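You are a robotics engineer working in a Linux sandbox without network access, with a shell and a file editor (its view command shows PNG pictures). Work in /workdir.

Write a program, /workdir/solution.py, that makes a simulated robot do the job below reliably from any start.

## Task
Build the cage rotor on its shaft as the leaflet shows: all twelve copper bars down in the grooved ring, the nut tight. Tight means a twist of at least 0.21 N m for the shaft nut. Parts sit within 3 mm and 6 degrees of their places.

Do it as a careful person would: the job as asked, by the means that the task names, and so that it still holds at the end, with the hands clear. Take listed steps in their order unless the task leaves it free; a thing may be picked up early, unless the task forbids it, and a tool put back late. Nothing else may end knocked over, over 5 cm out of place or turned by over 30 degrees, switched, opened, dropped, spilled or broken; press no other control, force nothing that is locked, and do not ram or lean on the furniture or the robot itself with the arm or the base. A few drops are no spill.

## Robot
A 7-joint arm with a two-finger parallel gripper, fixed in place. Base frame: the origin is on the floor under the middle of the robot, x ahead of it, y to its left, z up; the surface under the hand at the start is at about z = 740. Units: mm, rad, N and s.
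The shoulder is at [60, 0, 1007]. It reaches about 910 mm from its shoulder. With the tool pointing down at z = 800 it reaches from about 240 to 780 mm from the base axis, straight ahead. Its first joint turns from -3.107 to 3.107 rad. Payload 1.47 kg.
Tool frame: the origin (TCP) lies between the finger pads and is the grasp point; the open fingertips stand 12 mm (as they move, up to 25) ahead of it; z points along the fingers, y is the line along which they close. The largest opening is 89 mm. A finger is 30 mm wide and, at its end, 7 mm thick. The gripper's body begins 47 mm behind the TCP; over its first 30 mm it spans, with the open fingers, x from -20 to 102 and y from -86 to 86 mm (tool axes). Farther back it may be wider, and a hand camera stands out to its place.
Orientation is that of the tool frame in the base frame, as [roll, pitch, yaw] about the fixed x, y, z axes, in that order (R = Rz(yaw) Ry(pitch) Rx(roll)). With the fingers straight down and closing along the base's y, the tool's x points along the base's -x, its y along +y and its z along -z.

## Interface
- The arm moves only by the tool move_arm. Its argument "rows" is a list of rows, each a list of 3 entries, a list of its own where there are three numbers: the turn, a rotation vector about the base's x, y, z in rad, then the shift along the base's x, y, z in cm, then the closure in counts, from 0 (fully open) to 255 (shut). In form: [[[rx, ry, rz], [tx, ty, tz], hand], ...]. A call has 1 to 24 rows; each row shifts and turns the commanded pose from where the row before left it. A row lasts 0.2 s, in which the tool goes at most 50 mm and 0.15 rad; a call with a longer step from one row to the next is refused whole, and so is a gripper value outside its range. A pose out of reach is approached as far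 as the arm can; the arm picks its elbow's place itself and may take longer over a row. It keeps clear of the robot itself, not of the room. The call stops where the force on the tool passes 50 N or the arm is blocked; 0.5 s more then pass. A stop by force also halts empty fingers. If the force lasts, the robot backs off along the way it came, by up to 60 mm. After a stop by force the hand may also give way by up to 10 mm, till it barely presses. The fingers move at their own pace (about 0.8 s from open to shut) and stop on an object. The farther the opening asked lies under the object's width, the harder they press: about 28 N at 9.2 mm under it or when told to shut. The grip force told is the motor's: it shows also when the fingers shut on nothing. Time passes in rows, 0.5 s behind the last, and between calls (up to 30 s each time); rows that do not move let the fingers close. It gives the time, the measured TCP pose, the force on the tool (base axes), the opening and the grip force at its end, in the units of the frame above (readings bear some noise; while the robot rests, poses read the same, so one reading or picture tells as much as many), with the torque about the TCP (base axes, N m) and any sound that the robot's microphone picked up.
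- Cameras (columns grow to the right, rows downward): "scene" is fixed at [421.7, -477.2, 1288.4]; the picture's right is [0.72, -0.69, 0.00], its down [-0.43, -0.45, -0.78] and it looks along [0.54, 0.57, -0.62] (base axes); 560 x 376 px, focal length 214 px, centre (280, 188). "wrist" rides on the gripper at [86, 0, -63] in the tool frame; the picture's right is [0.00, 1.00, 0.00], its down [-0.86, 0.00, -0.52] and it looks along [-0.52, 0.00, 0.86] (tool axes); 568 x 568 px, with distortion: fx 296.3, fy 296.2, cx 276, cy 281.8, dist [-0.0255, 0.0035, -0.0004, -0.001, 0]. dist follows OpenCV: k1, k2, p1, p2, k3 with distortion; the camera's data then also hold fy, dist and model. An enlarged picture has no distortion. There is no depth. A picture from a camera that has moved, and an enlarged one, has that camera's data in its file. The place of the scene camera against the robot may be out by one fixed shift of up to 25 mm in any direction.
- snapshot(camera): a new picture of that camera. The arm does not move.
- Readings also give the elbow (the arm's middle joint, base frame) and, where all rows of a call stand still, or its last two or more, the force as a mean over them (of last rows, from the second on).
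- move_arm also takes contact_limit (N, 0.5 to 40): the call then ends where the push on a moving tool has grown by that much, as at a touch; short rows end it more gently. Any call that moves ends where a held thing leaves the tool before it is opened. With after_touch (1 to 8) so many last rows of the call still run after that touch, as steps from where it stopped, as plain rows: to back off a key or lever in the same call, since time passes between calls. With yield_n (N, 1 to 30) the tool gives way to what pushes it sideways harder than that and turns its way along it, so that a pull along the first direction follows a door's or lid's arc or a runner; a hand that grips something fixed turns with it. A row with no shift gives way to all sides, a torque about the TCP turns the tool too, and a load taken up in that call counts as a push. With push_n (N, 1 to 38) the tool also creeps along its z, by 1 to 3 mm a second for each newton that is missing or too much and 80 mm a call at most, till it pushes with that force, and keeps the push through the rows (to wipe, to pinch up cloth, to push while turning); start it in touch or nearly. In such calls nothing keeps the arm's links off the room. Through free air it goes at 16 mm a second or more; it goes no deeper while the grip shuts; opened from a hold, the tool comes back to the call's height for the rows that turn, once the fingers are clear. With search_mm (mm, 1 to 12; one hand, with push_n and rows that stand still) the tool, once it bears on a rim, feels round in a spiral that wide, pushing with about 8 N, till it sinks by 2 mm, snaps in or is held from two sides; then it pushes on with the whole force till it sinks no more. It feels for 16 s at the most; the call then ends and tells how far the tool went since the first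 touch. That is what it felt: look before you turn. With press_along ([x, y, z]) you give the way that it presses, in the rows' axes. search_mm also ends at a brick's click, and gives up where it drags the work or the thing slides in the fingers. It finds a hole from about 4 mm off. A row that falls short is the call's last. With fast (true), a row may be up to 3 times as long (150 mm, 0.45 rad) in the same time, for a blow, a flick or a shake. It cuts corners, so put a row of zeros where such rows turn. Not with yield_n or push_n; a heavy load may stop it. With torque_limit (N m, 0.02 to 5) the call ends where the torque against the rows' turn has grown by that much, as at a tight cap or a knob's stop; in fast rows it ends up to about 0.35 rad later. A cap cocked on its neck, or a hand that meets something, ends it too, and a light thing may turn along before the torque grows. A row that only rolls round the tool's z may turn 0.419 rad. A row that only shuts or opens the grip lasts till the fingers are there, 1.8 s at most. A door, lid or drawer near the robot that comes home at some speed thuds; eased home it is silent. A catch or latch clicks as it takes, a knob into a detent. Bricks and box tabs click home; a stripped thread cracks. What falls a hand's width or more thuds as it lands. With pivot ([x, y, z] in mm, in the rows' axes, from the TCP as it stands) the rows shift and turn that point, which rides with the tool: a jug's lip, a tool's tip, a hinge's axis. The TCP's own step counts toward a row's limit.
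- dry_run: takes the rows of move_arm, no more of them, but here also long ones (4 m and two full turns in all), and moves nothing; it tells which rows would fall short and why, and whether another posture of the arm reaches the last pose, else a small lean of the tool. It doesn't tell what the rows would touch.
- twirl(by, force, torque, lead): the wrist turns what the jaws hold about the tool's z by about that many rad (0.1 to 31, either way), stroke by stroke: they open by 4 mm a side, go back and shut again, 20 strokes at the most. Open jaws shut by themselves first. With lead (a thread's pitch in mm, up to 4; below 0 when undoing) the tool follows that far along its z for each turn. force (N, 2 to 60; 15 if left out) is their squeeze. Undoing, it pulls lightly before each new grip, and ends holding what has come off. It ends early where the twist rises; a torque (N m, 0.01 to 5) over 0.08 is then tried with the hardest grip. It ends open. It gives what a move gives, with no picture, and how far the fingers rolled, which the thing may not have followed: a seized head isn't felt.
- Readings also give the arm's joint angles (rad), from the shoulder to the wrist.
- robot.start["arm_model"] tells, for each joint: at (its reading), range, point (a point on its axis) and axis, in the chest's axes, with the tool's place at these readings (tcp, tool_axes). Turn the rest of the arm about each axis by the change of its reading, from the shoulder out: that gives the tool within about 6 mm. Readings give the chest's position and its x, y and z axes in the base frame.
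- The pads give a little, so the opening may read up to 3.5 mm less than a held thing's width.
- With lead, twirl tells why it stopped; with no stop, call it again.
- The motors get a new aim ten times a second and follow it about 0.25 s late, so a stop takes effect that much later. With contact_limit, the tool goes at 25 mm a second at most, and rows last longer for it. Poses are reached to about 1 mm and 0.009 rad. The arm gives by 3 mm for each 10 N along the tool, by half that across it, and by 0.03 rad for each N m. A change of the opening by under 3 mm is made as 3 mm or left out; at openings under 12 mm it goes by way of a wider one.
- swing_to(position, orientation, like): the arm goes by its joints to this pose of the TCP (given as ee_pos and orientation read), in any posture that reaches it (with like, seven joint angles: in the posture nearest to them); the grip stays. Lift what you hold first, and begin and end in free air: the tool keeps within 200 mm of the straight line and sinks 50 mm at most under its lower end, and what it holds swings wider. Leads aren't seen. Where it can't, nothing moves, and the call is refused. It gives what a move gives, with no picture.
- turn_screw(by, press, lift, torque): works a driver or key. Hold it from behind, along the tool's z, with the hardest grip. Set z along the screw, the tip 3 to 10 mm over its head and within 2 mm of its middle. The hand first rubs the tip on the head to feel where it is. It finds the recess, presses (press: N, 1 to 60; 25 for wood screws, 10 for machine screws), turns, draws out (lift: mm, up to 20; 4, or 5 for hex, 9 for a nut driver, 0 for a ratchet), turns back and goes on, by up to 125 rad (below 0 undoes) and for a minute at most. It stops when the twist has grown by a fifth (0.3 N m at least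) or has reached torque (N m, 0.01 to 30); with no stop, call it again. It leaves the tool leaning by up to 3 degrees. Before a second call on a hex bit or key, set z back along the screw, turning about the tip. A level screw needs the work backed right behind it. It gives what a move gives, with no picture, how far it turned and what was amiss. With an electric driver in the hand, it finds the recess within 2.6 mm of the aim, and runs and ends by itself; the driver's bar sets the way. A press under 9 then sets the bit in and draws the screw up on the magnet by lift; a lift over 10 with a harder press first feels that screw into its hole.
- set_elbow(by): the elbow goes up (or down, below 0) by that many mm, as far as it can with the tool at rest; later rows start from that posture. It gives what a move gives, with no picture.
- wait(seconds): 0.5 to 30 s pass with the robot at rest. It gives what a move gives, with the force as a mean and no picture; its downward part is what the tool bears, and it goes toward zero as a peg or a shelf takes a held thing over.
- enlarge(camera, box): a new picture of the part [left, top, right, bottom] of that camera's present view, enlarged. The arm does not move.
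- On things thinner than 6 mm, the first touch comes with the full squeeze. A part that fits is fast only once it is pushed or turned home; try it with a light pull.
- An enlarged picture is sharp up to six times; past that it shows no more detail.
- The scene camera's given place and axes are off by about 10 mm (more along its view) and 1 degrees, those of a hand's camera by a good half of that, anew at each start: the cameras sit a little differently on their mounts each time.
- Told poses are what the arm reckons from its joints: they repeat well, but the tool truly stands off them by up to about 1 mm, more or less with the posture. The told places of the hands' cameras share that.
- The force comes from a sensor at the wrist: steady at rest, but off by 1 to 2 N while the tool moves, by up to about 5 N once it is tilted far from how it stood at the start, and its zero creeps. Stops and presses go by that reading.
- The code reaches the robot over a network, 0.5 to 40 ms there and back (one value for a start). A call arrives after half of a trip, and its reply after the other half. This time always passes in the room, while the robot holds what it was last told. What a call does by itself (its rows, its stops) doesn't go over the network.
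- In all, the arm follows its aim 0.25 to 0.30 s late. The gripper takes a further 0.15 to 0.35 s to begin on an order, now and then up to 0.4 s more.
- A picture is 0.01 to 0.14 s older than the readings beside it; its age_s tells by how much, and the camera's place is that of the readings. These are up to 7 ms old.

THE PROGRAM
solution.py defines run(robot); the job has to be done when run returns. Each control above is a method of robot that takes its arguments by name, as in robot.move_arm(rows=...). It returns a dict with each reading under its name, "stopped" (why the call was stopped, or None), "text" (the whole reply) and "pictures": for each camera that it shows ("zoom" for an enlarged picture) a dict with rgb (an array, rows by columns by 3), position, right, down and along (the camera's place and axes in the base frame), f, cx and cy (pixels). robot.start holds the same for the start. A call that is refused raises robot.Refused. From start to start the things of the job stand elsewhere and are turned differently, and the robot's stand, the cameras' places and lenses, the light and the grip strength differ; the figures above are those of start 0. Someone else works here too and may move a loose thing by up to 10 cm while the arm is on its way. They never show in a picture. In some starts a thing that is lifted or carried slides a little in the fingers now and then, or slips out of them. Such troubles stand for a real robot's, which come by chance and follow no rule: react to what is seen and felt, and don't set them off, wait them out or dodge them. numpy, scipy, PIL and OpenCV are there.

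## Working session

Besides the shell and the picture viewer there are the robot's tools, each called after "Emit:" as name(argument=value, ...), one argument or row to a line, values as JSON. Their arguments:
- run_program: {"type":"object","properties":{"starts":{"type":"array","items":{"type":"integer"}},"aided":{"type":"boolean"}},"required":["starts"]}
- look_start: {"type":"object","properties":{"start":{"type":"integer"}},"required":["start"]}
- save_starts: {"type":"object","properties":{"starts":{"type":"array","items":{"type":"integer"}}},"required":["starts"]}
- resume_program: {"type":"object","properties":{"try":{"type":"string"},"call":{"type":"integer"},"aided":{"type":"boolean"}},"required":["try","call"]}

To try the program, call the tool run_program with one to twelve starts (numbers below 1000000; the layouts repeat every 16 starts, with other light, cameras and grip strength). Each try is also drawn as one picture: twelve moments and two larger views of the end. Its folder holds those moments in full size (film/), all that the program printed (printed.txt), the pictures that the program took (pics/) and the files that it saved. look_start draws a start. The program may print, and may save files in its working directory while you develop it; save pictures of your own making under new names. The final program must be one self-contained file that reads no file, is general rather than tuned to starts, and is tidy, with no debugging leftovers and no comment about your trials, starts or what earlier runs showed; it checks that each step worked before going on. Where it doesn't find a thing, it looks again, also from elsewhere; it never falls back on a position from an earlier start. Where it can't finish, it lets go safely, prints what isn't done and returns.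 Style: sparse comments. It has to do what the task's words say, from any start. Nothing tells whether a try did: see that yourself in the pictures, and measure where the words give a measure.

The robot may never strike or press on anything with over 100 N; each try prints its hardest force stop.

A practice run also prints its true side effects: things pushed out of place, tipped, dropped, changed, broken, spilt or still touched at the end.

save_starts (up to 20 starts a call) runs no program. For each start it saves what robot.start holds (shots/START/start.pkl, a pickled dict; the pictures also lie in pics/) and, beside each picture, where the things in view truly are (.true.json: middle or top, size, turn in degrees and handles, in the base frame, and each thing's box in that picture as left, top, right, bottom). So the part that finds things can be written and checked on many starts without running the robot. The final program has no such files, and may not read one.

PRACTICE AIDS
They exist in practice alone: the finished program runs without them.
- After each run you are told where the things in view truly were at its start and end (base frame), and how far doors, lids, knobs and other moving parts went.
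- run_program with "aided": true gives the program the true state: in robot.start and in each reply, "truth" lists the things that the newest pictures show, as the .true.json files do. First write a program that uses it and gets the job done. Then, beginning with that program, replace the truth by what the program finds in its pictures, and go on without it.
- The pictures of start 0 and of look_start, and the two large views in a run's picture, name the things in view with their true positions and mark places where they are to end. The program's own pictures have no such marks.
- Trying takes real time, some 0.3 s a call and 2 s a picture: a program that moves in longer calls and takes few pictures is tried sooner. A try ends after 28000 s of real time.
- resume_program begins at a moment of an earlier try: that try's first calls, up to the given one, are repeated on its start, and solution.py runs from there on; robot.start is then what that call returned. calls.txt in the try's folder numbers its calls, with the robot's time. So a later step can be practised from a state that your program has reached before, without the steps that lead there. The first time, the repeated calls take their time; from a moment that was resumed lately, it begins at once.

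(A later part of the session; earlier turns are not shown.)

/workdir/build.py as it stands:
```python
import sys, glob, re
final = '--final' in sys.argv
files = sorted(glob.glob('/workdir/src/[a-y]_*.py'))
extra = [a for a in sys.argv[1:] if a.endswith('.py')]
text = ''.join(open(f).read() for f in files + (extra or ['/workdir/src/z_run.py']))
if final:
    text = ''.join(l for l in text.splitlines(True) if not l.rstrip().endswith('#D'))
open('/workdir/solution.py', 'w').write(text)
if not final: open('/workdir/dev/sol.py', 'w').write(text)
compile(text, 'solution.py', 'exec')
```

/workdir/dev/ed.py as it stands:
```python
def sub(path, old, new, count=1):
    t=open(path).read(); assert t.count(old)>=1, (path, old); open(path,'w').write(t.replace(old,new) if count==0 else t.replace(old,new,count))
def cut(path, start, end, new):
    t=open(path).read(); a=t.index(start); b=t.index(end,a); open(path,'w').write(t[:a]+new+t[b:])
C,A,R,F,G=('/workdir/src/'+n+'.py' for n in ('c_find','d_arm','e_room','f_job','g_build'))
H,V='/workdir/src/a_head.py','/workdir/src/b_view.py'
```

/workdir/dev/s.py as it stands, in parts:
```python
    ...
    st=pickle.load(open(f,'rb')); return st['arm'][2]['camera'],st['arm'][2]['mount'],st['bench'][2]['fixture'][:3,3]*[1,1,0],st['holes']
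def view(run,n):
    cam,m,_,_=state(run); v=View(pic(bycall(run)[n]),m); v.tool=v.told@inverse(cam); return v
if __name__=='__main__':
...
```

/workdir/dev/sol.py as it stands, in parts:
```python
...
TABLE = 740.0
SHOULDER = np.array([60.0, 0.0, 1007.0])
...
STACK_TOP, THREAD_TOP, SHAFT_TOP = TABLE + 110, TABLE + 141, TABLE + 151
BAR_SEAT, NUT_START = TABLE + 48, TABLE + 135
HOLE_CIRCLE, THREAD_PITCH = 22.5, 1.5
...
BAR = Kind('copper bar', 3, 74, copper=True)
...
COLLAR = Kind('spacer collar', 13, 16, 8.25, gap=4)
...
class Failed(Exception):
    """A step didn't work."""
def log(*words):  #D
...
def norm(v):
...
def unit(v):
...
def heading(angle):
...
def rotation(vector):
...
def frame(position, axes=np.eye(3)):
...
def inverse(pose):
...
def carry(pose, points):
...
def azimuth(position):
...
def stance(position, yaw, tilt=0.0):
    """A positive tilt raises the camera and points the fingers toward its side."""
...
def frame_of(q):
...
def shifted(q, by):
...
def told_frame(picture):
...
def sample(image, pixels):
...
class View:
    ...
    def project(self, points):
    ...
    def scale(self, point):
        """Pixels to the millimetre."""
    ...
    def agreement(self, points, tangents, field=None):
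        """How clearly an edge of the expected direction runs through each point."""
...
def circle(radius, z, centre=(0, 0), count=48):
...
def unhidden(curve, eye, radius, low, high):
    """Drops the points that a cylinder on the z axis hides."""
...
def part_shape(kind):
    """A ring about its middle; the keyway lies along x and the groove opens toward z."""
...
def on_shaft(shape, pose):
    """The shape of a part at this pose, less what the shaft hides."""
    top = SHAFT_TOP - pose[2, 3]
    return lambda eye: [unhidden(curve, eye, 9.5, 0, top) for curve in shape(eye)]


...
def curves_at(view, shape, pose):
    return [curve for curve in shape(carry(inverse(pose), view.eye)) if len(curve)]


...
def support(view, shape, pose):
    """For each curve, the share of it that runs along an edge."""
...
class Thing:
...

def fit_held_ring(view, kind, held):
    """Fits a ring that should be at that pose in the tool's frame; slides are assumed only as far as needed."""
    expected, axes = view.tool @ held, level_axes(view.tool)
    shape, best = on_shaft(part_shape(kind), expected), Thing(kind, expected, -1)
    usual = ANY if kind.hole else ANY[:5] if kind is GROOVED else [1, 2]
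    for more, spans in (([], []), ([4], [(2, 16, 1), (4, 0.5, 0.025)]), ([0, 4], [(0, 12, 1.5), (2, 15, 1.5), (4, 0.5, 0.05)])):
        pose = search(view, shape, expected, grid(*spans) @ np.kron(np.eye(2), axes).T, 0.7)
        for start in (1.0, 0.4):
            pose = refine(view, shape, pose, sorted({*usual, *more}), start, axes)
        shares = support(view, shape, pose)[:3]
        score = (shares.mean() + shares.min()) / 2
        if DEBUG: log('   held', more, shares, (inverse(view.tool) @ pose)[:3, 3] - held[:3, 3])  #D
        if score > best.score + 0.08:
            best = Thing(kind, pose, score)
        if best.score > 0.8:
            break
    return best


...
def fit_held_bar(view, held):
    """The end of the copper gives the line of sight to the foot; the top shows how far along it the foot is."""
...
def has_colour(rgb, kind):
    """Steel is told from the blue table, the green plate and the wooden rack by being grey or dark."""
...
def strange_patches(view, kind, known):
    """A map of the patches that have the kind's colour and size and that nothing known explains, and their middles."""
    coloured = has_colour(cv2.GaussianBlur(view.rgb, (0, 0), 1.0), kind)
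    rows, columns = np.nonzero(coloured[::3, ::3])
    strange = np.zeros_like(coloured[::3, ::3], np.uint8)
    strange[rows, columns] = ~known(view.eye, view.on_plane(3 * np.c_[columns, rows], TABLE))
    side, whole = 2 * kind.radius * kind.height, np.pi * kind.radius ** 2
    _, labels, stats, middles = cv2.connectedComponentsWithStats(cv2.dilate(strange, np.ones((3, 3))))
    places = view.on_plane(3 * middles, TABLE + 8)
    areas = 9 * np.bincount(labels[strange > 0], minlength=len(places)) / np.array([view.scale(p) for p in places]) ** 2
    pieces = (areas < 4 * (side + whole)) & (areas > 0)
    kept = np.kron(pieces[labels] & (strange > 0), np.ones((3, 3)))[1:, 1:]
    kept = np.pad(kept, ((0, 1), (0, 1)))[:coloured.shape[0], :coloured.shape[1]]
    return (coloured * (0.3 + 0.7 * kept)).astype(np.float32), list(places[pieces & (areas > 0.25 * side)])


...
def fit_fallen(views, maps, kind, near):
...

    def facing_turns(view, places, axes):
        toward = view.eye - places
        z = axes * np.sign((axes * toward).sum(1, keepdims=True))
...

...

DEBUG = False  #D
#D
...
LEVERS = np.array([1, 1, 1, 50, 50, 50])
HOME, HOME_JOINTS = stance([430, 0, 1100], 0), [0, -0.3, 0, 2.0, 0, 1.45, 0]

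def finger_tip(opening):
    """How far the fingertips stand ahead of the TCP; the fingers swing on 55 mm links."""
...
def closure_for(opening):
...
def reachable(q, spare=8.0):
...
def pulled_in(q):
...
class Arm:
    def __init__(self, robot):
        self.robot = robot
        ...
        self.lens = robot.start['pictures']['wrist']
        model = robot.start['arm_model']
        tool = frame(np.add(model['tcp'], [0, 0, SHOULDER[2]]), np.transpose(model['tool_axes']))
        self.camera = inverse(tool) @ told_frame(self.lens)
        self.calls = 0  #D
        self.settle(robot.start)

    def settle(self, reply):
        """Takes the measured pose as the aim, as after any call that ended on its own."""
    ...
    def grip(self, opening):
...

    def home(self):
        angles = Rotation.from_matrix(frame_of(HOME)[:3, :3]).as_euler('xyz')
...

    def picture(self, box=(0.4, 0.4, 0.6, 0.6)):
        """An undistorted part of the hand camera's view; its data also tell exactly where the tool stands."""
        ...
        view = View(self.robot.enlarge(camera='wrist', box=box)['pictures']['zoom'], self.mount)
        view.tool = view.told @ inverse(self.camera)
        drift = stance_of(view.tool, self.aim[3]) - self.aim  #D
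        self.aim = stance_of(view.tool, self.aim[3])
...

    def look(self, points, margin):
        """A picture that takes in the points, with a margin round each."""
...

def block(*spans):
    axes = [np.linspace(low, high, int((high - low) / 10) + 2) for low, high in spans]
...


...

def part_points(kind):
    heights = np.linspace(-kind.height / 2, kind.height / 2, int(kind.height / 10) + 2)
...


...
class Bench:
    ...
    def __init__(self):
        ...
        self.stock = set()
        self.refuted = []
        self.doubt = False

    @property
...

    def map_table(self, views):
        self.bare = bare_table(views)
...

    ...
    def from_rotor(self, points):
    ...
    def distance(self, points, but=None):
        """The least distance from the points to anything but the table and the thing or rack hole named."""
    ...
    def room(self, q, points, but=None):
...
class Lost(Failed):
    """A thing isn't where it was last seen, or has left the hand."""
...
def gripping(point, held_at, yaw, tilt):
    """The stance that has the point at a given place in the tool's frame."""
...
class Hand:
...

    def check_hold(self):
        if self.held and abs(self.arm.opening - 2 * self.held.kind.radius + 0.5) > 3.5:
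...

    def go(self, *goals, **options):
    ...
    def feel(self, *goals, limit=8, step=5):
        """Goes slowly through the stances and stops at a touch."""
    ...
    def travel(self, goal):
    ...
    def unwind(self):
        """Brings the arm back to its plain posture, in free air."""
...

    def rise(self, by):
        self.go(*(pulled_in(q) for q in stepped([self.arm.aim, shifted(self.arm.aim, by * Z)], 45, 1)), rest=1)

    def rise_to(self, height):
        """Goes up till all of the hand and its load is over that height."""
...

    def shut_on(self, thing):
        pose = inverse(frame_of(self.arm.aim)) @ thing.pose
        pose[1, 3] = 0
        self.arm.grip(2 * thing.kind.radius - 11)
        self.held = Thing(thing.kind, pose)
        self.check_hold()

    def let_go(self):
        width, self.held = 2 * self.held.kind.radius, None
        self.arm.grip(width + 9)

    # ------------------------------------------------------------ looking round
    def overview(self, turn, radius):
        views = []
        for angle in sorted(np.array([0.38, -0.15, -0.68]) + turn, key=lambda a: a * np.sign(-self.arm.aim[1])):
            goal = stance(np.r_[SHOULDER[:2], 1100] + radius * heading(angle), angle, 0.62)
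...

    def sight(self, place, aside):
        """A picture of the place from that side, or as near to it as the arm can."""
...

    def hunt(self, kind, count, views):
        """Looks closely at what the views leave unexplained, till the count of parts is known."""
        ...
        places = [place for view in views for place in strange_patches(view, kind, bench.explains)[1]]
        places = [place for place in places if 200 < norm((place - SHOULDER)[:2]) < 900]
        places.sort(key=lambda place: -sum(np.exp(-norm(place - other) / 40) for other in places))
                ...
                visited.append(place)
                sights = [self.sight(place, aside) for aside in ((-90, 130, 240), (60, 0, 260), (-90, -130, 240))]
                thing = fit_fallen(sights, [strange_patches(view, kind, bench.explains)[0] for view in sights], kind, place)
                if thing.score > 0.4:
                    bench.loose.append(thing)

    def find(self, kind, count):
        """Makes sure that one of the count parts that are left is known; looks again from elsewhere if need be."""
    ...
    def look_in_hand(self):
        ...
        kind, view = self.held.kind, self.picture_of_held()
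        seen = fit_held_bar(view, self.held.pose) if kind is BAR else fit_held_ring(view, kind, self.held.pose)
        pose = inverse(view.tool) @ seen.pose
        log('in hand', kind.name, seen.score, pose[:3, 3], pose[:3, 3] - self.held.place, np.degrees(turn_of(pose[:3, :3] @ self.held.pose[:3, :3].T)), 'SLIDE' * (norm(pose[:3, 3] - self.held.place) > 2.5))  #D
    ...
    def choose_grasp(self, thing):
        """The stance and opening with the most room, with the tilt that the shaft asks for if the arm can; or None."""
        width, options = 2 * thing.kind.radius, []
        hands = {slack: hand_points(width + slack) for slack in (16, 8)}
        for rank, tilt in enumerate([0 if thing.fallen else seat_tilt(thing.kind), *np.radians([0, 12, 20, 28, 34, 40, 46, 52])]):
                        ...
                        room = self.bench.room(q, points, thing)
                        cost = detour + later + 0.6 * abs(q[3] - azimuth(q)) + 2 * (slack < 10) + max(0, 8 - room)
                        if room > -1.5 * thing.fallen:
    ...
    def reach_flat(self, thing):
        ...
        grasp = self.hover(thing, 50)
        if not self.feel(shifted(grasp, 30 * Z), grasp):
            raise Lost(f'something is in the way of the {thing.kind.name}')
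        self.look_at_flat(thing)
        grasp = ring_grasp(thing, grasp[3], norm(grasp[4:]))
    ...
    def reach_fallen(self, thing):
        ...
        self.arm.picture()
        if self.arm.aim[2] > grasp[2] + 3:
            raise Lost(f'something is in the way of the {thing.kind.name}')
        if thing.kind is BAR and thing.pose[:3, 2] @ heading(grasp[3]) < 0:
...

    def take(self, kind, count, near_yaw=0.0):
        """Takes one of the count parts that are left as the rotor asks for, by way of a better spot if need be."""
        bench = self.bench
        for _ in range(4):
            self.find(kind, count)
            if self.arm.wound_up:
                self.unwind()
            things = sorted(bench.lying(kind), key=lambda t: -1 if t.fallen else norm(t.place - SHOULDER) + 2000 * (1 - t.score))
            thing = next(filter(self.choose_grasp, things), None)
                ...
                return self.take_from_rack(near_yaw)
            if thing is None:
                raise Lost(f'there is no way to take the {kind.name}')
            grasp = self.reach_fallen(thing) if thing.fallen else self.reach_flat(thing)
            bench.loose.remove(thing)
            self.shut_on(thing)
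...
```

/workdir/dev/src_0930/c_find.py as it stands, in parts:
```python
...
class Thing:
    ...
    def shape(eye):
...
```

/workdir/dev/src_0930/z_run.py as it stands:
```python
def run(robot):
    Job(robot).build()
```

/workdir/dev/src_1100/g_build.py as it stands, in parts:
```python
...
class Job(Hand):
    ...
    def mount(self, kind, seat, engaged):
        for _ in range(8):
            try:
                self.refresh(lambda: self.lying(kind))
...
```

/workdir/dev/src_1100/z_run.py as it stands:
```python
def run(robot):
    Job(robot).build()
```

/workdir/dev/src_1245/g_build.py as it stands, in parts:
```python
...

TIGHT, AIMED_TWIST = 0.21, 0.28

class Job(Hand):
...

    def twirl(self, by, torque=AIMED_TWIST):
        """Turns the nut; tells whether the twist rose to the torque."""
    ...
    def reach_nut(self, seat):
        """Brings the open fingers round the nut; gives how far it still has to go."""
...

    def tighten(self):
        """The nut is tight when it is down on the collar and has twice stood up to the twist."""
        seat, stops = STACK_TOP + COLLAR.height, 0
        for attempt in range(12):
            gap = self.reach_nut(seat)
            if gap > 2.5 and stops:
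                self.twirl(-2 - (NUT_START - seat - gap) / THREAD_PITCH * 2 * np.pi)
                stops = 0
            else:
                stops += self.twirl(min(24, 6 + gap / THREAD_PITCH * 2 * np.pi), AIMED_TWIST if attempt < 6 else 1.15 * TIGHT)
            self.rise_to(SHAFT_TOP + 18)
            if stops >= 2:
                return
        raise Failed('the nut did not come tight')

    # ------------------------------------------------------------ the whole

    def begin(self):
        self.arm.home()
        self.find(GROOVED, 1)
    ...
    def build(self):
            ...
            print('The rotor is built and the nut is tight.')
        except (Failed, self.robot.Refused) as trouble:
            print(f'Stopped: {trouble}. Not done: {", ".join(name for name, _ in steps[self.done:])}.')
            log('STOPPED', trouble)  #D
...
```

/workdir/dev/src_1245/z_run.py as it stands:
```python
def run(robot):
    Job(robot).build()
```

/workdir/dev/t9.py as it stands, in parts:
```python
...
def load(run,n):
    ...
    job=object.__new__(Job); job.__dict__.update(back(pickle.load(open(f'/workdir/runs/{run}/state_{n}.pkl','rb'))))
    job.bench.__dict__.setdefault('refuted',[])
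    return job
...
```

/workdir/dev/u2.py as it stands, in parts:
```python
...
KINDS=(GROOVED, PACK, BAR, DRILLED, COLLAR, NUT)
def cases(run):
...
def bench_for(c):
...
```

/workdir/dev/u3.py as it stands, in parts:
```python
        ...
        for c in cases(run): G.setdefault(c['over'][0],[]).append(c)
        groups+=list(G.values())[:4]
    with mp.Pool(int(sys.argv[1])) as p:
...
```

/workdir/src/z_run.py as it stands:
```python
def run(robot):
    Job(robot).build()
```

```bash
cd /workdir; cat > /tmp/e.py <<'E'
import sys; sys.path.insert(0,'/workdir/dev')
from ed import *
# ---- arm
sub(A,"[0, -0.3, 0, 2.0, 0, 1.45, 0]","np.array([0, -0.36, 0, 2.02, 0, 1.48, 0])")
cut(A,"        model = robot.start['arm_model']","        self.calls = 0","""        self.model = robot.start['arm_model']
        self.camera = inverse(self.tool_at(self.model['at'])) @ told_frame(self.lens)
""")
cut(A,"    def home(self):","    def picture(",'''    def tool_at(self, joints):
        model, pose = self.model, frame(SHOULDER[2] * Z)
        for point, axis, turn in zip(model['point'], model['axis'], np.subtract(joints, model['at'])):
            pose = pose @ frame(point, rotation(np.multiply(axis, turn))) @ inverse(frame(point))
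        return pose @ frame(model['tcp'], np.transpose(model['tool_axes']))

    def swing(self, joints):
        pose = self.tool_at(joints)
        angles = Rotation.from_matrix(pose[:3, :3]).as_euler('xyz')
        self.calls += 1  #D
        self.settle(self.robot.swing_to(position=pose[:3, 3].tolist(), orientation=angles.tolist(), like=joints.tolist()))
        log(f'  #{self.calls} swing', self.aim, self.reply['joint angles'])  #D

    def home(self):
        try:
            self.swing(HOME_JOINTS)
        except self.robot.Refused:
            for joints in np.linspace(self.reply['joint angles'], HOME_JOINTS, 7)[1:]:
                self.swing(joints)

''')
sub(A,"        view.tool = view.told @ inverse(self.camera)\n","        view.tool, view.opening = view.told @ inverse(self.camera), self.opening\n")
# ---- room
cut(R,"def block(*spans):","def part_points(",'''def block(*spans, step=10):
    axes = [np.linspace(low, high, int((high - low) / step) + 2) for low, high in spans]
    return np.stack(np.meshgrid(*axes), axis=-1).reshape(-1, 3)


def finger_points(opening):
    """Points that fill each finger, in the tool's frame."""
    half, tip = opening / 2, finger_tip(opening)
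    finger = np.vstack([block((-15, 15), (half, half + 7), (tip - 14, tip)),
                        block((-15, 15), (half, half + 13), (tip - 32, tip - 14)),
                        block((-17, 17), (half, half + 24), (tip - 48, tip - 32)),
                        block((-19, 19), (half, 58 + 0.65 * half), (-65, tip - 55))])
    return [finger, finger * [1, -1, 1]]


def hand_points(opening):
    body = [block((-20, 20), (-50, 50), (-55, -47)), block((-35, 35), (-52, 52), (-95, -80)),
            block((-62, -30), (-22, 22), (-95, -77)), block((35, 70), (-15, 15), (-95, -85)),
            block((70, 102), (-22, 22), (-85, -47)), block((-62, 50), (-55, 55), (-150, -145))]
    return np.vstack(finger_points(opening) + body)


def closing_points(opening, width):
    """The open hand, and the room that its pads sweep as they shut on that width."""
    swept = block((-15, 15), (width / 2 + 1, opening / 2), (finger_tip(width) - 1, finger_tip(width)), step=4)
    return np.vstack([hand_points(opening), swept, swept * [1, -1, 1]])


def fingers_in(view):
    """The part of the picture that the fingers cover."""
    mask = np.zeros(view.rgb.shape[:2], np.uint8)
    for finger in finger_points(view.opening):
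        pixels = view.project(carry(view.tool, finger[finger[:, 2] > -25] * [1.2, 1, 1] + 3 * Z))
        cv2.fillConvexPoly(mask, cv2.convexHull(pixels.astype(np.int32)), 1)
    return cv2.dilate(mask, np.ones((15, 15))) > 0


''')
sub(R,"        self.refuted = []\n","        self.refuted = []\n        self.balked = []\n")
# ---- finding
sub(C,"    coloured = has_colour(cv2.GaussianBlur(view.rgb, (0, 0), 1.0), kind)\n","    coloured = has_colour(cv2.GaussianBlur(view.rgb, (0, 0), 1.0), kind) & ~fingers_in(view)\n")
cut(C,"    def facing_turns(view","DEBUG = False",'''    def turns_to(view, places, axes):
        toward = view.eye - places
        z = axes * np.sign((axes * toward).sum(1, keepdims=True))
        y = unit(np.cross(z, toward))
        return np.stack([np.cross(y, z), y, z], axis=1)

    def judge(view, colours, blur, places, axes):
        colours, field = (cv2.GaussianBlur(image, (0, 0), blur * view.scale(near)) for image in (colours, view.field))
        turns = turns_to(view, places, axes)
        edges = view.agreement(places[:, None] + outline[:, :3] @ turns, outline[:, 3:] @ turns, field)
        return edges.mean(1), sample(colours, view.project(places[:, None] + within @ turns)).mean(1)

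    places = np.r_[near[:2], TABLE] + random.uniform([-100, -100, 0], [100, 100, 100], (8000, 3))
    axes = unit(random.normal(size=places.shape))
    for blur in np.geomspace(9, 0.35, 22):
        depth = kind.radius * np.hypot(axes[:, 0], axes[:, 1]) + kind.height / 2 * abs(axes[:, 2])
        places[:, 2] = np.maximum(places[:, 2], TABLE + depth - 1)
        edges, colours = np.stack([judge(view, colours, blur, places, axes) for view, colours in zip(views, maps)], axis=1)
        parents = np.tile(np.argsort(-(2 * edges + colours).mean(0))[:150], 16)
        noise = blur * random.lognormal(size=(len(parents), 1)) * random.normal(size=(2, len(parents), 3))
        noise[:, :150] = 0
        noise[1, -600:] *= 100
        places, axes = places[parents] + 0.7 * noise[0], unit(axes[parents] + noise[1] / max(kind.radius, kind.height / 2))
    poses = [frame(places[0], turns_to(view, places[:1], axes[:1])[0].T) for view in views]
    score = np.mean([support(view, lambda eye: [outline], pose) for view, pose in zip(views, poses)])
    colour = np.median(colours[:, parents[0]])
    log('fallen', kind.name, places[0], axes[0], 'support', score, 'colour', colour)  #D
    pose = frame(places[0], rotation(swing(Z, axes[0] * np.sign(axes[0, 2]))))
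    return Thing(kind, pose, score * (colour > 0.4), fallen=True)


''')
sub(C,"def fit_held_ring(view, kind, held):","def fit_held_ring(view, kind, held, threaded):")
sub(C,"""    shape, best = on_shaft(part_shape(kind), expected), Thing(kind, expected, -1)
""","""    shape, best = on_shaft(part_shape(kind), expected) if threaded else part_shape(kind), Thing(kind, expected, -1)
""")
sub(C,"""    top = SHAFT_TOP - pose[2, 3]
    return lambda eye: [unhidden(curve, eye, 9.5, 0, top) for curve in shape(eye)]""","""    top = SHAFT_TOP - pose[2, 3]
    return lambda eye: [unhidden(curve, eye, 9.5, 0, min(top, 0.8 * norm(eye))) for curve in shape(eye)]""") if False else None
sub(C,"""    return [curve for curve in shape(carry(inverse(pose), view.eye)) if len(curve)]
""","""    return [curve for curve in shape(carry(inverse(pose), view.eye)) if len(curve)] or [circle(1, 0)]
""")
# ---- handling
sub(F,"""        seen = fit_held_bar(view, self.held.pose) if kind is BAR else fit_held_ring(view, kind, self.held.pose)
""","""        threaded = norm((carry(view.tool, self.held.place) - self.bench.shaft)[:2]) < 20
        seen = fit_held_bar(view, self.held.pose) if kind is BAR else fit_held_ring(view, kind, self.held.pose, threaded)
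""")
cut(F,"    def check_hold(self):","    def go(",'''    def holds(self, kind):
        return abs(self.arm.opening - 2 * kind.radius + 0.5) < 3.5

    def check_hold(self):
        if self.held and not self.holds(self.held.kind):
            kind, self.held = self.held.kind, None
            raise Lost(f'the {kind.name} has left the hand')

''')
cut(F,"    def shut_on(self, thing):","    def let_go(",'''    def shut_on(self, thing):
        pose, opening = inverse(frame_of(self.arm.aim)) @ thing.pose, self.arm.opening
        pose[1, 3] = 0
        self.arm.grip(2 * thing.kind.radius - 11)
        if not self.holds(thing.kind):
            self.arm.grip(opening)
            self.bench.balked.append(self.arm.aim)
            raise Lost(f'the fingers did not shut on the {thing.kind.name}')
        self.held = Thing(thing.kind, pose)

''')
sub(F,'''        views = []
        for angle in sorted(''','''        views, self.arm.closure = [], 0
        self.straighten()
        for angle in sorted(''')
sub(F,'''    def rise(self, by):''','''    def straighten(self):
        if self.arm.wound_up:
            self.unwind()

    def rise(self, by):''')
sub(F,'''            if self.arm.wound_up:
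                self.unwind()
            things''','''            self.straighten()
            things''')
cut(F,"    def sight(self, place, aside):","    def hunt(",'''    def sight(self, place, turn):
        """A picture of the place, with the camera turned that far round it from the far side."""
        self.straighten()
        for tilt in np.linspace(0, 0.8, 9):
            q = stance(place, azimuth(place), tilt) + [0, 0, 0, turn, 0, 0]
            q = shifted(q, frame_of(q)[:3, :3] @ [30, 0, -200])
            if reachable(q) and self.bench.room(q, self.load()) > 25:
                break
        self.travel(pulled_in(np.r_[q[:2], max(q[2], SHAFT_TOP + 45), q[3:]]))
        return self.arm.look(place + 20 * Z, 100)

''')
sub(F,"if 200 < norm((place - SHOULDER)[:2]) < 900]","if 260 < norm((place - SHOULDER)[:2]) < 900]")
sub(F,"[self.sight(place, aside) for aside in ((-90, 130, 240), (60, 0, 260), (-90, -130, 240))]","[self.sight(place, turn) for turn in (2.0, 0.0, -2.0)]")
sub(F,"if thing.score > 0.4:\n                    bench.loose.append(thing)","if thing.score > 0.63:\n                    bench.loose.append(thing)")
sub(F,"hands = {slack: hand_points(width + slack) for slack in (16, 8)}","hands = {slack: closing_points(width + slack, width) for slack in (16, 8)}")
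sub(F,"""                        cost = detour + later + 0.6""","""                        cost = detour + later + 20 * self.bench.balks_at(q) + 0.6""")
sub(R,"    def map_table(",'''    def balks_at(self, q):
        """How many grasps like this one have failed."""
        return sum(norm((q - other) * LEVERS) < 12 for other in self.balked)

    def map_table(''')
sub(F,"""        if self.arm.aim[2] > grasp[2] + 3:
""","""        if self.arm.aim[2] > grasp[2] + (3 if thing.kind is BAR else 6):
            self.bench.balked.append(grasp)
""")
sub(F,"""        if not self.feel(shifted(grasp, 30 * Z), grasp):
""","""        if not self.feel(shifted(grasp, 30 * Z), grasp):
            self.bench.balked.append(grasp)
""")
cut(F,"            if thing is None:\n","            grasp = self.reach_fallen",'''            if thing is None:
                self.drag(things[0])
                continue
''')
sub(F,"        for _ in range(4):\n            self.find(kind, count)","        for _ in range(8):\n            self.find(kind, count)")
sub(F,"    def take(self, kind, count",'''    def drags(self, thing):
        """Stances that press the shut fingertips on top of the part, each with a shift that frees it and their merit."""
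        bench, hand, part = self.bench, hand_points(0), carry(thing.pose, part_points(thing.kind))
        if thing.kind is BAR:
            spots = carry(thing.pose, np.outer([-32, -16, 0, 16, 32], Z)) + 3 * Z
        else:
            spots = [part[part[:, 2] > part[:, 2].max() - 2].mean(0)]
        for shift in (45 * heading(angle) for angle in np.arange(12) * np.pi / 6):
            gaps = [bench.distance(part + share * shift + Z, thing) for share in (0, 0.15, 0.3, 0.5, 0.75, 1)]
            if min(gaps) < min(gaps[0], 0) - 1 or norm((thing.place + shift - SHOULDER)[:2]) > max(700, norm((thing.place - SHOULDER)[:2])):
                continue
            gain = min(30, gaps[-1]) + 0.3 * min(70, bench.from_rotor(part + shift).min())
            for spot, tilt, turn in itertools.product(spots, (0.02, 0.35, 0.7, -0.25), np.arange(-2.4, 2.5, 0.4)):
                q = gripping(spot, [-12 * np.sign(tilt), 0, finger_tip(0)], azimuth(spot) + turn, tilt)
                way = [shifted(q, by) for by in (0 * Z, 30 * Z, shift / 2, shift)]
                if all(reachable(at) and bench.room(at, hand, thing) > 1.5 for at in way):
                    yield gain + 0.05 * (spot - thing.place) @ unit(shift) - 5 * abs(tilt) - 15 * bench.balks_at(q), q, shift

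    def drag(self, thing):
        """Draws a part that the fingers cannot get round into the open."""
        merit, q, shift = max(self.drags(thing), key=lambda option: option[0], default=(0, None, None))
        log('drag', thing.kind.name, merit, q, shift)  #D
        if q is None:
            raise Lost(f'there is no way to take the {thing.kind.name}')
        self.arm.closure = closure_for(0)
        self.travel(shifted(q, 30 * Z))
        self.feel(shifted(q, -5 * Z), limit=3, step=3)
        self.go(shifted(self.arm.aim, shift), step=3, push_n=4, press_along=[0, 0, -1])
        self.bench.balked.append(q)
        self.bench.doubt = True
        self.rise_to(SHAFT_TOP + 10)

    def take(self, kind, count''')
# ---- job
sub(G,"TIGHT, AIMED_TWIST = 0.21, 0.28","TIGHT, AIMED_TWIST, FIRM_TWIST = 0.21, 0.28, 0.36")
cut(G,"    def tighten(self):","    # ------------------------------------------------------------ the whole",'''    def tighten(self):
        """The nut is tight when it is down on the collar and, after a firm turn, still stands up to the twist."""
        seat, stopped = STACK_TOP + COLLAR.height, False
        for attempt in range(12):
            gap, twist = self.reach_nut(seat), AIMED_TWIST if attempt < 6 else 1.15 * TIGHT
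            to_go = gap / THREAD_PITCH * 2 * np.pi
            if not stopped:
                stopped = self.twirl(min(24, 6 + to_go), twist)
            elif gap > 2.5:
                self.twirl(to_go - 2 - (NUT_START - seat) / THREAD_PITCH * 2 * np.pi, twist)
                stopped = False
            else:
                self.twirl(3, FIRM_TWIST)
                if self.twirl(4, twist):
                    return self.rise_to(SHAFT_TOP + 18)
            self.rise_to(SHAFT_TOP + 18)
        raise Failed('the nut did not come tight')

''')
sub(G,"    def twirl(self, by, torque=AIMED_TWIST):","    def twirl(self, by, torque):")
sub(G,"        except (Failed, self.robot.Refused) as trouble:\n            print(f'Stopped","        except Exception as trouble:\n            import traceback; log(traceback.format_exc())  #D\n            print(f'Stopped")
E
python3 /tmp/e.py; python3 build.py; grep -n "gap > 2.5" -B8 -A8 src/g_build.py | head -5; cd dev; sed -i 's/v.tool=v.told@inverse(cam); return v/v.tool=v.told@inverse(cam); v.opening=opening_at(run,n); return v/' s.py; python3 - <<'E'
t=open('s.py').read()
t=t.replace("def view(run,n):","""def opening_at(run,n):
    L=open(f'/workdir/runs/{run}/log.txt').read(); m=re.findall(r' op ([\\d.]+)',L[:L.index(f'#{n} pic')]); return float(m[-1]) if m else 88.8
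def view(run,n):""")
open('s.py','w').write(t)
t=open('u3.py').read()
t=t.replace("    out=[]\n","    out=[]\n    for c in group: c['kind']=next(k for k in KINDS if k.name==c['kind'].name)\n").replace("list(G.values())[:4]","list(G.values())[1:2]")
open('u3.py','w').write(t)
t=open('t9.py').read()
t=t.replace("job.bench.__dict__.setdefault('refuted',[])","job.bench.__dict__.setdefault('refuted',[]); job.bench.__dict__.setdefault('balked',[]); job.bench.__dict__.setdefault('outline',None)")
open('t9.py','w').write(t)
E
time OMP_NUM_THREADS=1 python3 u3.py 2 > /tmp/u3.txt 2>&1; cut -c1-200 /tmp/u3.txt
```

```text
209-    def tighten(self):
210-        """The nut is tight when it is down on the collar and, after a firm turn, still stands up to the twist."""
211-        seat, stopped = STACK_TOP + COLLAR.height, False
212-        for attempt in range(12):
213-            gap, twist = self.reach_nut(seat), AIMED_TWIST if attempt < 6 else 1.15 * TIGHT
013_start0 lamination pack places [[766, -66], [755, -52], [755, -61], [848, 403], [856, 316], [797, 395], [753, -64]]
   L81 was ] edges 0.765 colour 0.983 |  [751.99 -61.78 753.98] [0.22 0.   0.98] support 0.95 colour 0.98
013_start0 spacer collar places [[511, -448], [512, -447], [510, -449], [850, 403], [854, 315], [796, 395], [846, 236]]
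   L180 was ] edges 0.364 colour 0.862 |  [ 509.19 -446.19  753.53] [ 0.63 -0.78  0.01] support 0.97 colour 0.97
   L213 was 2] edges 0.48 colour 0.299 |  [860.3  291.46 753.19] [-0.75 -0.66 -0.02] support 0.45 colour 0.3
013_start0 spacer collar places [[512, -449], [512, -448], [510, -449], [846, 403], [854, 315], [796, 395], [846, 236]]
   L306 was ] edges 0.378 colour 0.848 |  [ 509.23 -446.18  753.58] [ 0.63 -0.78  0.01] support 0.96 colour 0.95
   L344 was 01] edges 0.484 colour 0.3 |  [825.44 272.48 756.81] [-0.86 -0.51  0.08] support 0.41 colour 0.3
013_start0 spacer collar places [[523, -456], [550, -64], [916, -77], [907, 9], [604, 12], [519, -458], [858, 375], [894, 148], [903, 60], [811, 169], [896, 125]]
   L419 was ] edges 0.371 colour 0.904 |  [ 509.25 -446.11  753.53] [ 0.62 -0.79  0.02] support 0.97 colour 0.28
   L438 was 5] edges 0.354 colour 0.65 |  [623.81 -56.84 826.94] [-1.    0.01 -0.06] support 0.32 colour 0.3
   L445 was ] edges 0.415 colour 0.298 |  [857.55 -65.17 752.21] [ 0.98  0.21 -0.01] support 0.53 colour 0.29
   L452 was 32] edges 0.433 colour 0.3 |  [948.18  -8.27 789.84] [-0.94 -0.09 -0.32] support 0.6 colour 0.3
013_start0 spacer collar places [[547, 118], [509, -449], [543, 108], [937, -206], [513, -448], [511, -449], [510, -444], [517, -448]]
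   L522 was ] edges 0.412 colour 0.995 |  [534.32 110.79 750.07] [-0.13 -0.22 -0.97] support 0.42 colour 1.0
013_start0 drilled ring places [[696, -293], [695, -261], [693, -281], [691, -260], [640, -203]]
   L746 was ] edges 0.815 colour 0.824 |  [ 686.38 -274.93  763.56] [-0.68 -0.1  -0.72] support 0.93 colour 0.66
013_start0 lamination pack places [[511, -449], [693, 14], [513, -448], [700, 22], [510, -450], [846, 403], [853, 317], [797, 396], [697, 18], [670, -3]]
   L918 was ] edges 0.147 colour 0.853 |  [ 422.63 -451.43  864.4 ] [ 0.62 -0.74  0.25] support 0.15 colour 0.49
   L925 was ] edges 0.813 colour 0.707 |  [689.26  26.35 755.39] [ 0.23 -0.17  0.96] support 0.97 colour 0.68
013_start0 shaft nut places [[512, -450], [665, -227], [512, -450], [955, -206], [907, 37], [886, 207], [957, -206], [654, -240], [570, -517], [499, -497], [389, -521], [363, -504], [796, 395], [938, 
   L1044 was ] edges 0.367 colour 0.726 |  [ 509.96 -448.38  751.74] [-0.44 -0.29 -0.85] support 0.58 colour 0.71
   L1051 was  ] edges 0.66 colour 0.568 |  [ 641.8  -229.19  777.04] [ 0.05 -0.03 -1.  ] support 0.88 colour 0.48
013_start5 lamination pack places [[656, -173], [642, -133], [300, 52], [968, 15], [877, 31], [647, -150], [648, -155], [250, 166], [646, -159]]
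   L81 was ] edges 0.681 colour 0.913 |  [ 646.47 -154.37  756.08] [ 0.26 -0.01  0.97] support 0.93 colour 0.9
013_start5 spacer collar places [[587, -395], [589, -396], [287, 32], [969, 16], [881, 30], [581, -412], [250, 157], [276, -122]]
   L157 was ] edges 0.725 colour 0.943 |  [ 573.41 -387.72  777.72] [-0.02  0.01  1.  ] support 0.92 colour 0.9
013_start5 drilled ring places [[651, -203], [652, -208], [571, -489]]
   L344 was 6] edges 0.839 colour 0.71 |  [ 647.14 -208.61  752.08] [0.27 0.02 0.96] support 0.98 colour 0.65
013_start5 grooved ring places []
013_start5 lamination pack places [[635, 108], [876, 30], [631, 118], [632, 116], [635, 100], [302, 52]]
013_start5 spacer collar places [[634, 107], [627, 115], [635, 86], [275, -115], [968, 15], [874, 30], [631, 118], [633, 116], [249, 145], [633, 99], [287, 28]]
013_start5 lamination pack places [[635, 108], [631, 107], [289, -120], [875, 30], [632, 118], [633, 116], [257, 133], [291, 22]]
   L958 was ] edges 0.779 colour 0.635 |  [620.94 107.25 760.21] [0.46 0.15 0.88] support 0.97 colour 0.56
013_start5 lamination pack places [[707, 9], [301, 54], [876, 32], [709, 9], [250, 168], [709, 4]]
   L1016 was ] edges 0.785 colour 0.821 |  [700.81   2.69 757.09] [0.06 0.34 0.94] support 0.96 colour 0.8
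013_start2 lamination pack places [[647, -82], [312, 46], [647, -81], [616, -149], [647, -81], [617, -148], [628, -63], [257, 159], [820, 319], [828, 247], [644, -85], [286, -136]]
   L81 was ] edges 0.752 colour 0.845 |  [638.68 -81.26 755.66] [-0.34 -0.02 -0.94] support 0.92 colour 0.82
013_start2 spacer collar places [[616, -204], [646, -81], [617, -204], [291, 32], [648, -81], [618, -149], [648, -80], [614, -217], [613, -148], [628, -62], [607, -148], [608, -214], [255, 142], [820,
   L203 was 37] edges 0.301 colour 1.0 |  [635.49 -96.86 757.4 ] [0.33 0.87 0.36] support 0.42 colour 1.0
   L210 was 41] edges 0.349 colour 1.0 |  [655.52 -84.1  760.63] [-0.9   0.14 -0.4 ] support 0.48 colour 0.99
013_start2 spacer collar places [[611, -208], [402, -677], [609, -209], [374, -670], [381, -569], [327, -625], [610, -208], [452, -101], [351, 53], [921, 229], [1000, -281], [617, -149], [606, -225], 
   L262 was ] edges 0.774 colour 0.876 |  [ 602.49 -207.15  777.43] [ 0.03  0.   -1.  ] support 0.93 colour 0.83
013_start1 copper bar places [[391, -265], [389, -261]]
   L350 was ] edges 0.719 colour 0.945 |  [ 389.78 -268.11  743.86] [-0.93  0.38  0.  ] support 0.86 colour 0.93
013_start6 copper bar places [[499, -251], [441, -273], [438, -277], [499, -251], [441, -273], [500, -249], [442, -272], [501, -248], [445, -267]]
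   L425 was ] edges 0.755 colour 0.977 |  [ 499.96 -250.75  744.76] [-0.64 -0.77  0.02] support 0.9 colour 0.93
013_start4 copper bar places [[511, -373], [513, -373], [493, -367], [965, 106], [532, -392], [487, -378]]
   L447 was ] edges 0.557 colour 0.775 |  [ 503.57 -368.13  772.59] [-0.95  0.31  0.04] support 0.77 colour 0.76
real	4m53.894s
user	8m12.246s
sys	0m5.091s
```

```bash
cd /workdir/dev; awk 'NR<419 && /^rack \[/{l=$0} END{print l}' ../runs/013_start0/log.txt; cat > u4.py <<'E'
from u2 import *
c=next(c for c in cases('013_start0') if c['line']==419); job,views=bench_for(c); print([(t.kind.name,t.place,t.score) for t in job.bench.loose])
ims=[]
for n in c['pics']:
    v=view(c['run'],n); m=strange_patches(v,COLLAR,job.bench.explains)[0]
    ims.append(cv2.resize(np.hstack([v.rgb[...,::-1],np.dstack([m*255]*3)]).astype(np.uint8),(600,300)))
r1=np.hstack(ims); ims=[]
for run,line in (('013_start5',81),('013_start5',157),('013_start1',350)):
  c=next(c for c in cases(run) if c['line']==line)
  for n in (c['over'][2],c['pics'][0]):
    v=view(run,n); im=v.rgb[...,::-1].copy(); im[fingers_in(v),2]=200; ims.append(cv2.resize(im.astype(np.uint8),(300,300)))
cv2.imwrite('/tmp/a.png',np.vstack([r1,np.hstack(ims)]))
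E
python3 u4.py
```

```text
rack [ 635.03 -294.6   770.  ] {0, 1, 2, 3, 4, 5, 6, 7, 8, 9, 10, 11} loose [('groov', [663.8, 48.5], 1.0), ('drill', [541.1, -25.2], 1.0), ('lamin', [540.7, 117.4], 0.97), ('lamin', [701.3, 235.0], 0.94), ('lamin', [851.7, 274.7], 0.94), ('lamin', [837.8, -75.4], 0.94), ('shaft', [736.1, -322.3], 1.0)]
[('grooved ring', array([663.81,  48.51, 745.  ]), 1.0), ('drilled ring', array([541.07, -25.2 , 745.  ]), 1.0), ('lamination pack', array([540.66, 117.36, 747.  ]), 0.9722222222222223), ('lamination pack', array([701.32, 235.01, 747.  ]), 0.9444444444444444), ('lamination pack', array([851.68, 274.72, 747.  ]), 0.9444444444444444), ('lamination pack', array([837.79, -75.38, 747.  ]), 0.9444444444444444), ('shaft nut', array([ 736.1 , -322.34,  746.  ]), 1.0), ('spacer collar', array([ 502.64, -438.17,  748.  ]), 0.796875)]
```

View /tmp/a.png

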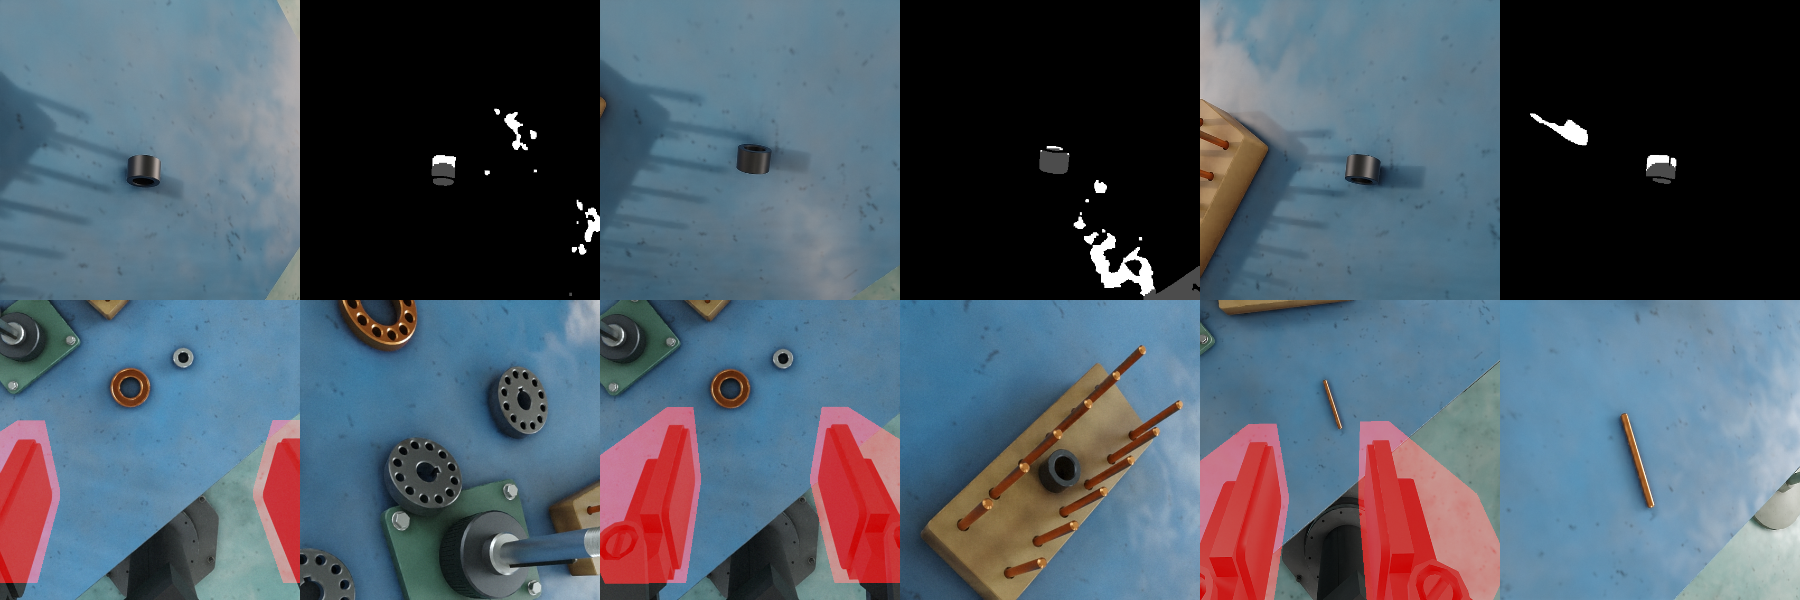

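```bash
cd /workdir; sed -i 's/finger\[finger\[:, 2\] > -25\]/finger[finger[:, 2] > -50]/' src/e_room.py; python3 build.py; cd dev; cat > u5.py <<'E'
from u2 import *
job=load('013_start4',751); b=job.bench
print(b.shaft,b.rack[:3,3],b.stock)
def lying(p,a): return Thing(BAR,frame(p,rotation(swing(Z,unit(np.array(a,float))))),1,True)
b.loose=[t for t in b.loose if t.kind is not BAR]+[lying([539.88,-98.9,755.],[-0.43,0.9,0.0]),lying([489.55,-192.1,743],[-0.93,-0.38,0.0])]
for t in b.loose[-2:]:
    t0=time.time(); print(job.choose_grasp(t),time.time()-t0)
    t0=time.time(); o=sorted(job.drags(t),key=lambda o:-o[0]); print(len(o),time.time()-t0)
    for x in o[:2]: print(x)
    t.pose[:3,3]+=o[0][2]; print(job.choose_grasp(t))
job.arm.model=pickle.load(open('../shots/0/start.pkl','rb'))['arm_model']
print(job.arm.tool_at(HOME_JOINTS))
for J in ([1.6,0.9,-2.2,2.0,0.7,1.8,-0.7],[-2.4,0.4,2.6,2.,-0.2,1.5,0.2],[-1.7,-1.1,0.9,1.9,0.8,1.9,-0.8]):
    print(np.array([job.arm.tool_at(j)[:3,3] for j in np.linspace(J,HOME_JOINTS,7)]).round().tolist())
for r in (270,400,600,750,880):
  for turn in (2,0):
    place=np.r_[60+r,-50,748]
    for tilt in np.linspace(0, 0.8, 9):
        q = stance(place, azimuth(place), tilt) + [0, 0, 0, turn, 0, 0]
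        q = shifted(q, frame_of(q)[:3, :3] @ [30, 0, -200])
        if reachable(q): break
    print(r,turn,q,reachable(q),pulled_in(np.r_[q[:2], max(q[2], SHAFT_TOP + 45), q[3:]]))
E
python3 u5.py
```

```text
[574.76 -80.44   0.  ] [ 519.69 -301.24  770.  ] set()
None 0.32570576667785645
1 1.8150603771209717
(np.float64(-0.4851586280489535), array([ 547.28, -128.72,  784.3 ,    0.15,    0.1 ,   -0.69]), array([ 22.5 , -38.97,   0.  ]))
grasp copper bar 20.67 7.942 [ 577.81 -170.16  780.54    2.02    0.72    0.35] 22
(array([ 577.81, -170.16,  780.54,    2.02,    0.72,    0.35]), 22)
None 0.3137321472167969
140 3.791314125061035
(np.float64(51.88009888810834), array([ 460.42, -192.7 ,  770.51,    1.53,    0.02,   -0.  ]), array([-38.97,  22.5 ,   0.  ]))
(np.float64(51.88009888810834), array([ 455.9 , -193.42,  770.51,    1.93,    0.02,    0.01]), array([-38.97,  22.5 ,   0.  ]))
grasp copper bar 1.378 12.724 [ 425.58 -179.81  765.28   -2.75   -0.     -0.  ] 22
(array([ 425.58, -179.81,  765.28,   -2.75,   -0.  ,   -0.  ]), 22)
[[   1.     -0.      0.    430.32]
 [  -0.     -1.      0.      0.01]
 [   0.     -0.     -1.   1099.69]
 [   0.      0.      0.      1.  ]]
[[425.0, 0.0, 1076.0], [421.0, -40.0, 985.0], [409.0, -45.0, 933.0], [408.0, -31.0, 924.0], [419.0, -16.0, 956.0], [430.0, -8.0, 1020.0], [430.0, 0.0, 1100.0]]
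[[436.0, 21.0, 1095.0], [444.0, 26.0, 1022.0], [442.0, 24.0, 975.0], [441.0, 15.0, 965.0], [442.0, 7.0, 994.0], [440.0, 5.0, 1046.0], [430.0, 0.0, 1100.0]]
[[442.0, 0.0, 1104.0], [410.0, 20.0, 1154.0], [386.0, 19.0, 1184.0], [377.0, 7.0, 1191.0], [385.0, -6.0, 1176.0], [405.0, -10.0, 1144.0], [430.0, 0.0, 1100.0]]
270 2 [322.69 -20.9  948.     1.82   0.     0.  ] True [322.69 -20.9  948.     1.82   0.     0.  ]
270 0 [359.5  -55.46 948.    -0.18   0.     0.  ] True [359.5  -55.46 948.    -0.18   0.     0.  ]
400 2 [451.   -21.38 948.     1.88   0.     0.  ] True [451.   -21.38 948.     1.88   0.     0.  ]
400 0 [489.77 -53.72 948.    -0.12   0.     0.  ] True [489.77 -53.72 948.    -0.12   0.     0.  ]
600 2 [649.82 -21.78 948.     1.92   0.     0.  ] True [649.82 -21.78 948.     1.92   0.     0.  ]
600 0 [689.9  -52.49 948.    -0.08   0.     0.  ] True [689.9  -52.49 948.    -0.08   0.     0.  ]
750 2 [759.96 -19.32 941.53   1.93  -0.01  -0.2 ] True [759.96 -19.32 941.53   1.93  -0.01  -0.2 ]
750 0 [799.69 -49.31 949.97  -0.07  -0.01  -0.2 ] True [799.69 -49.31 949.97  -0.07  -0.01  -0.2 ]
880 2 [852.31 -17.69 927.35   1.94  -0.02  -0.4 ] True [852.31 -17.69 936.     1.94  -0.02  -0.4 ]
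880 0 [870.55 -46.05 937.9   -0.06  -0.03  -0.5 ] True [870.55 -46.05 937.9   -0.06  -0.03  -0.5 ]
```

```bash
cd /workdir
python3 build.py
```

```text
(no output)
```

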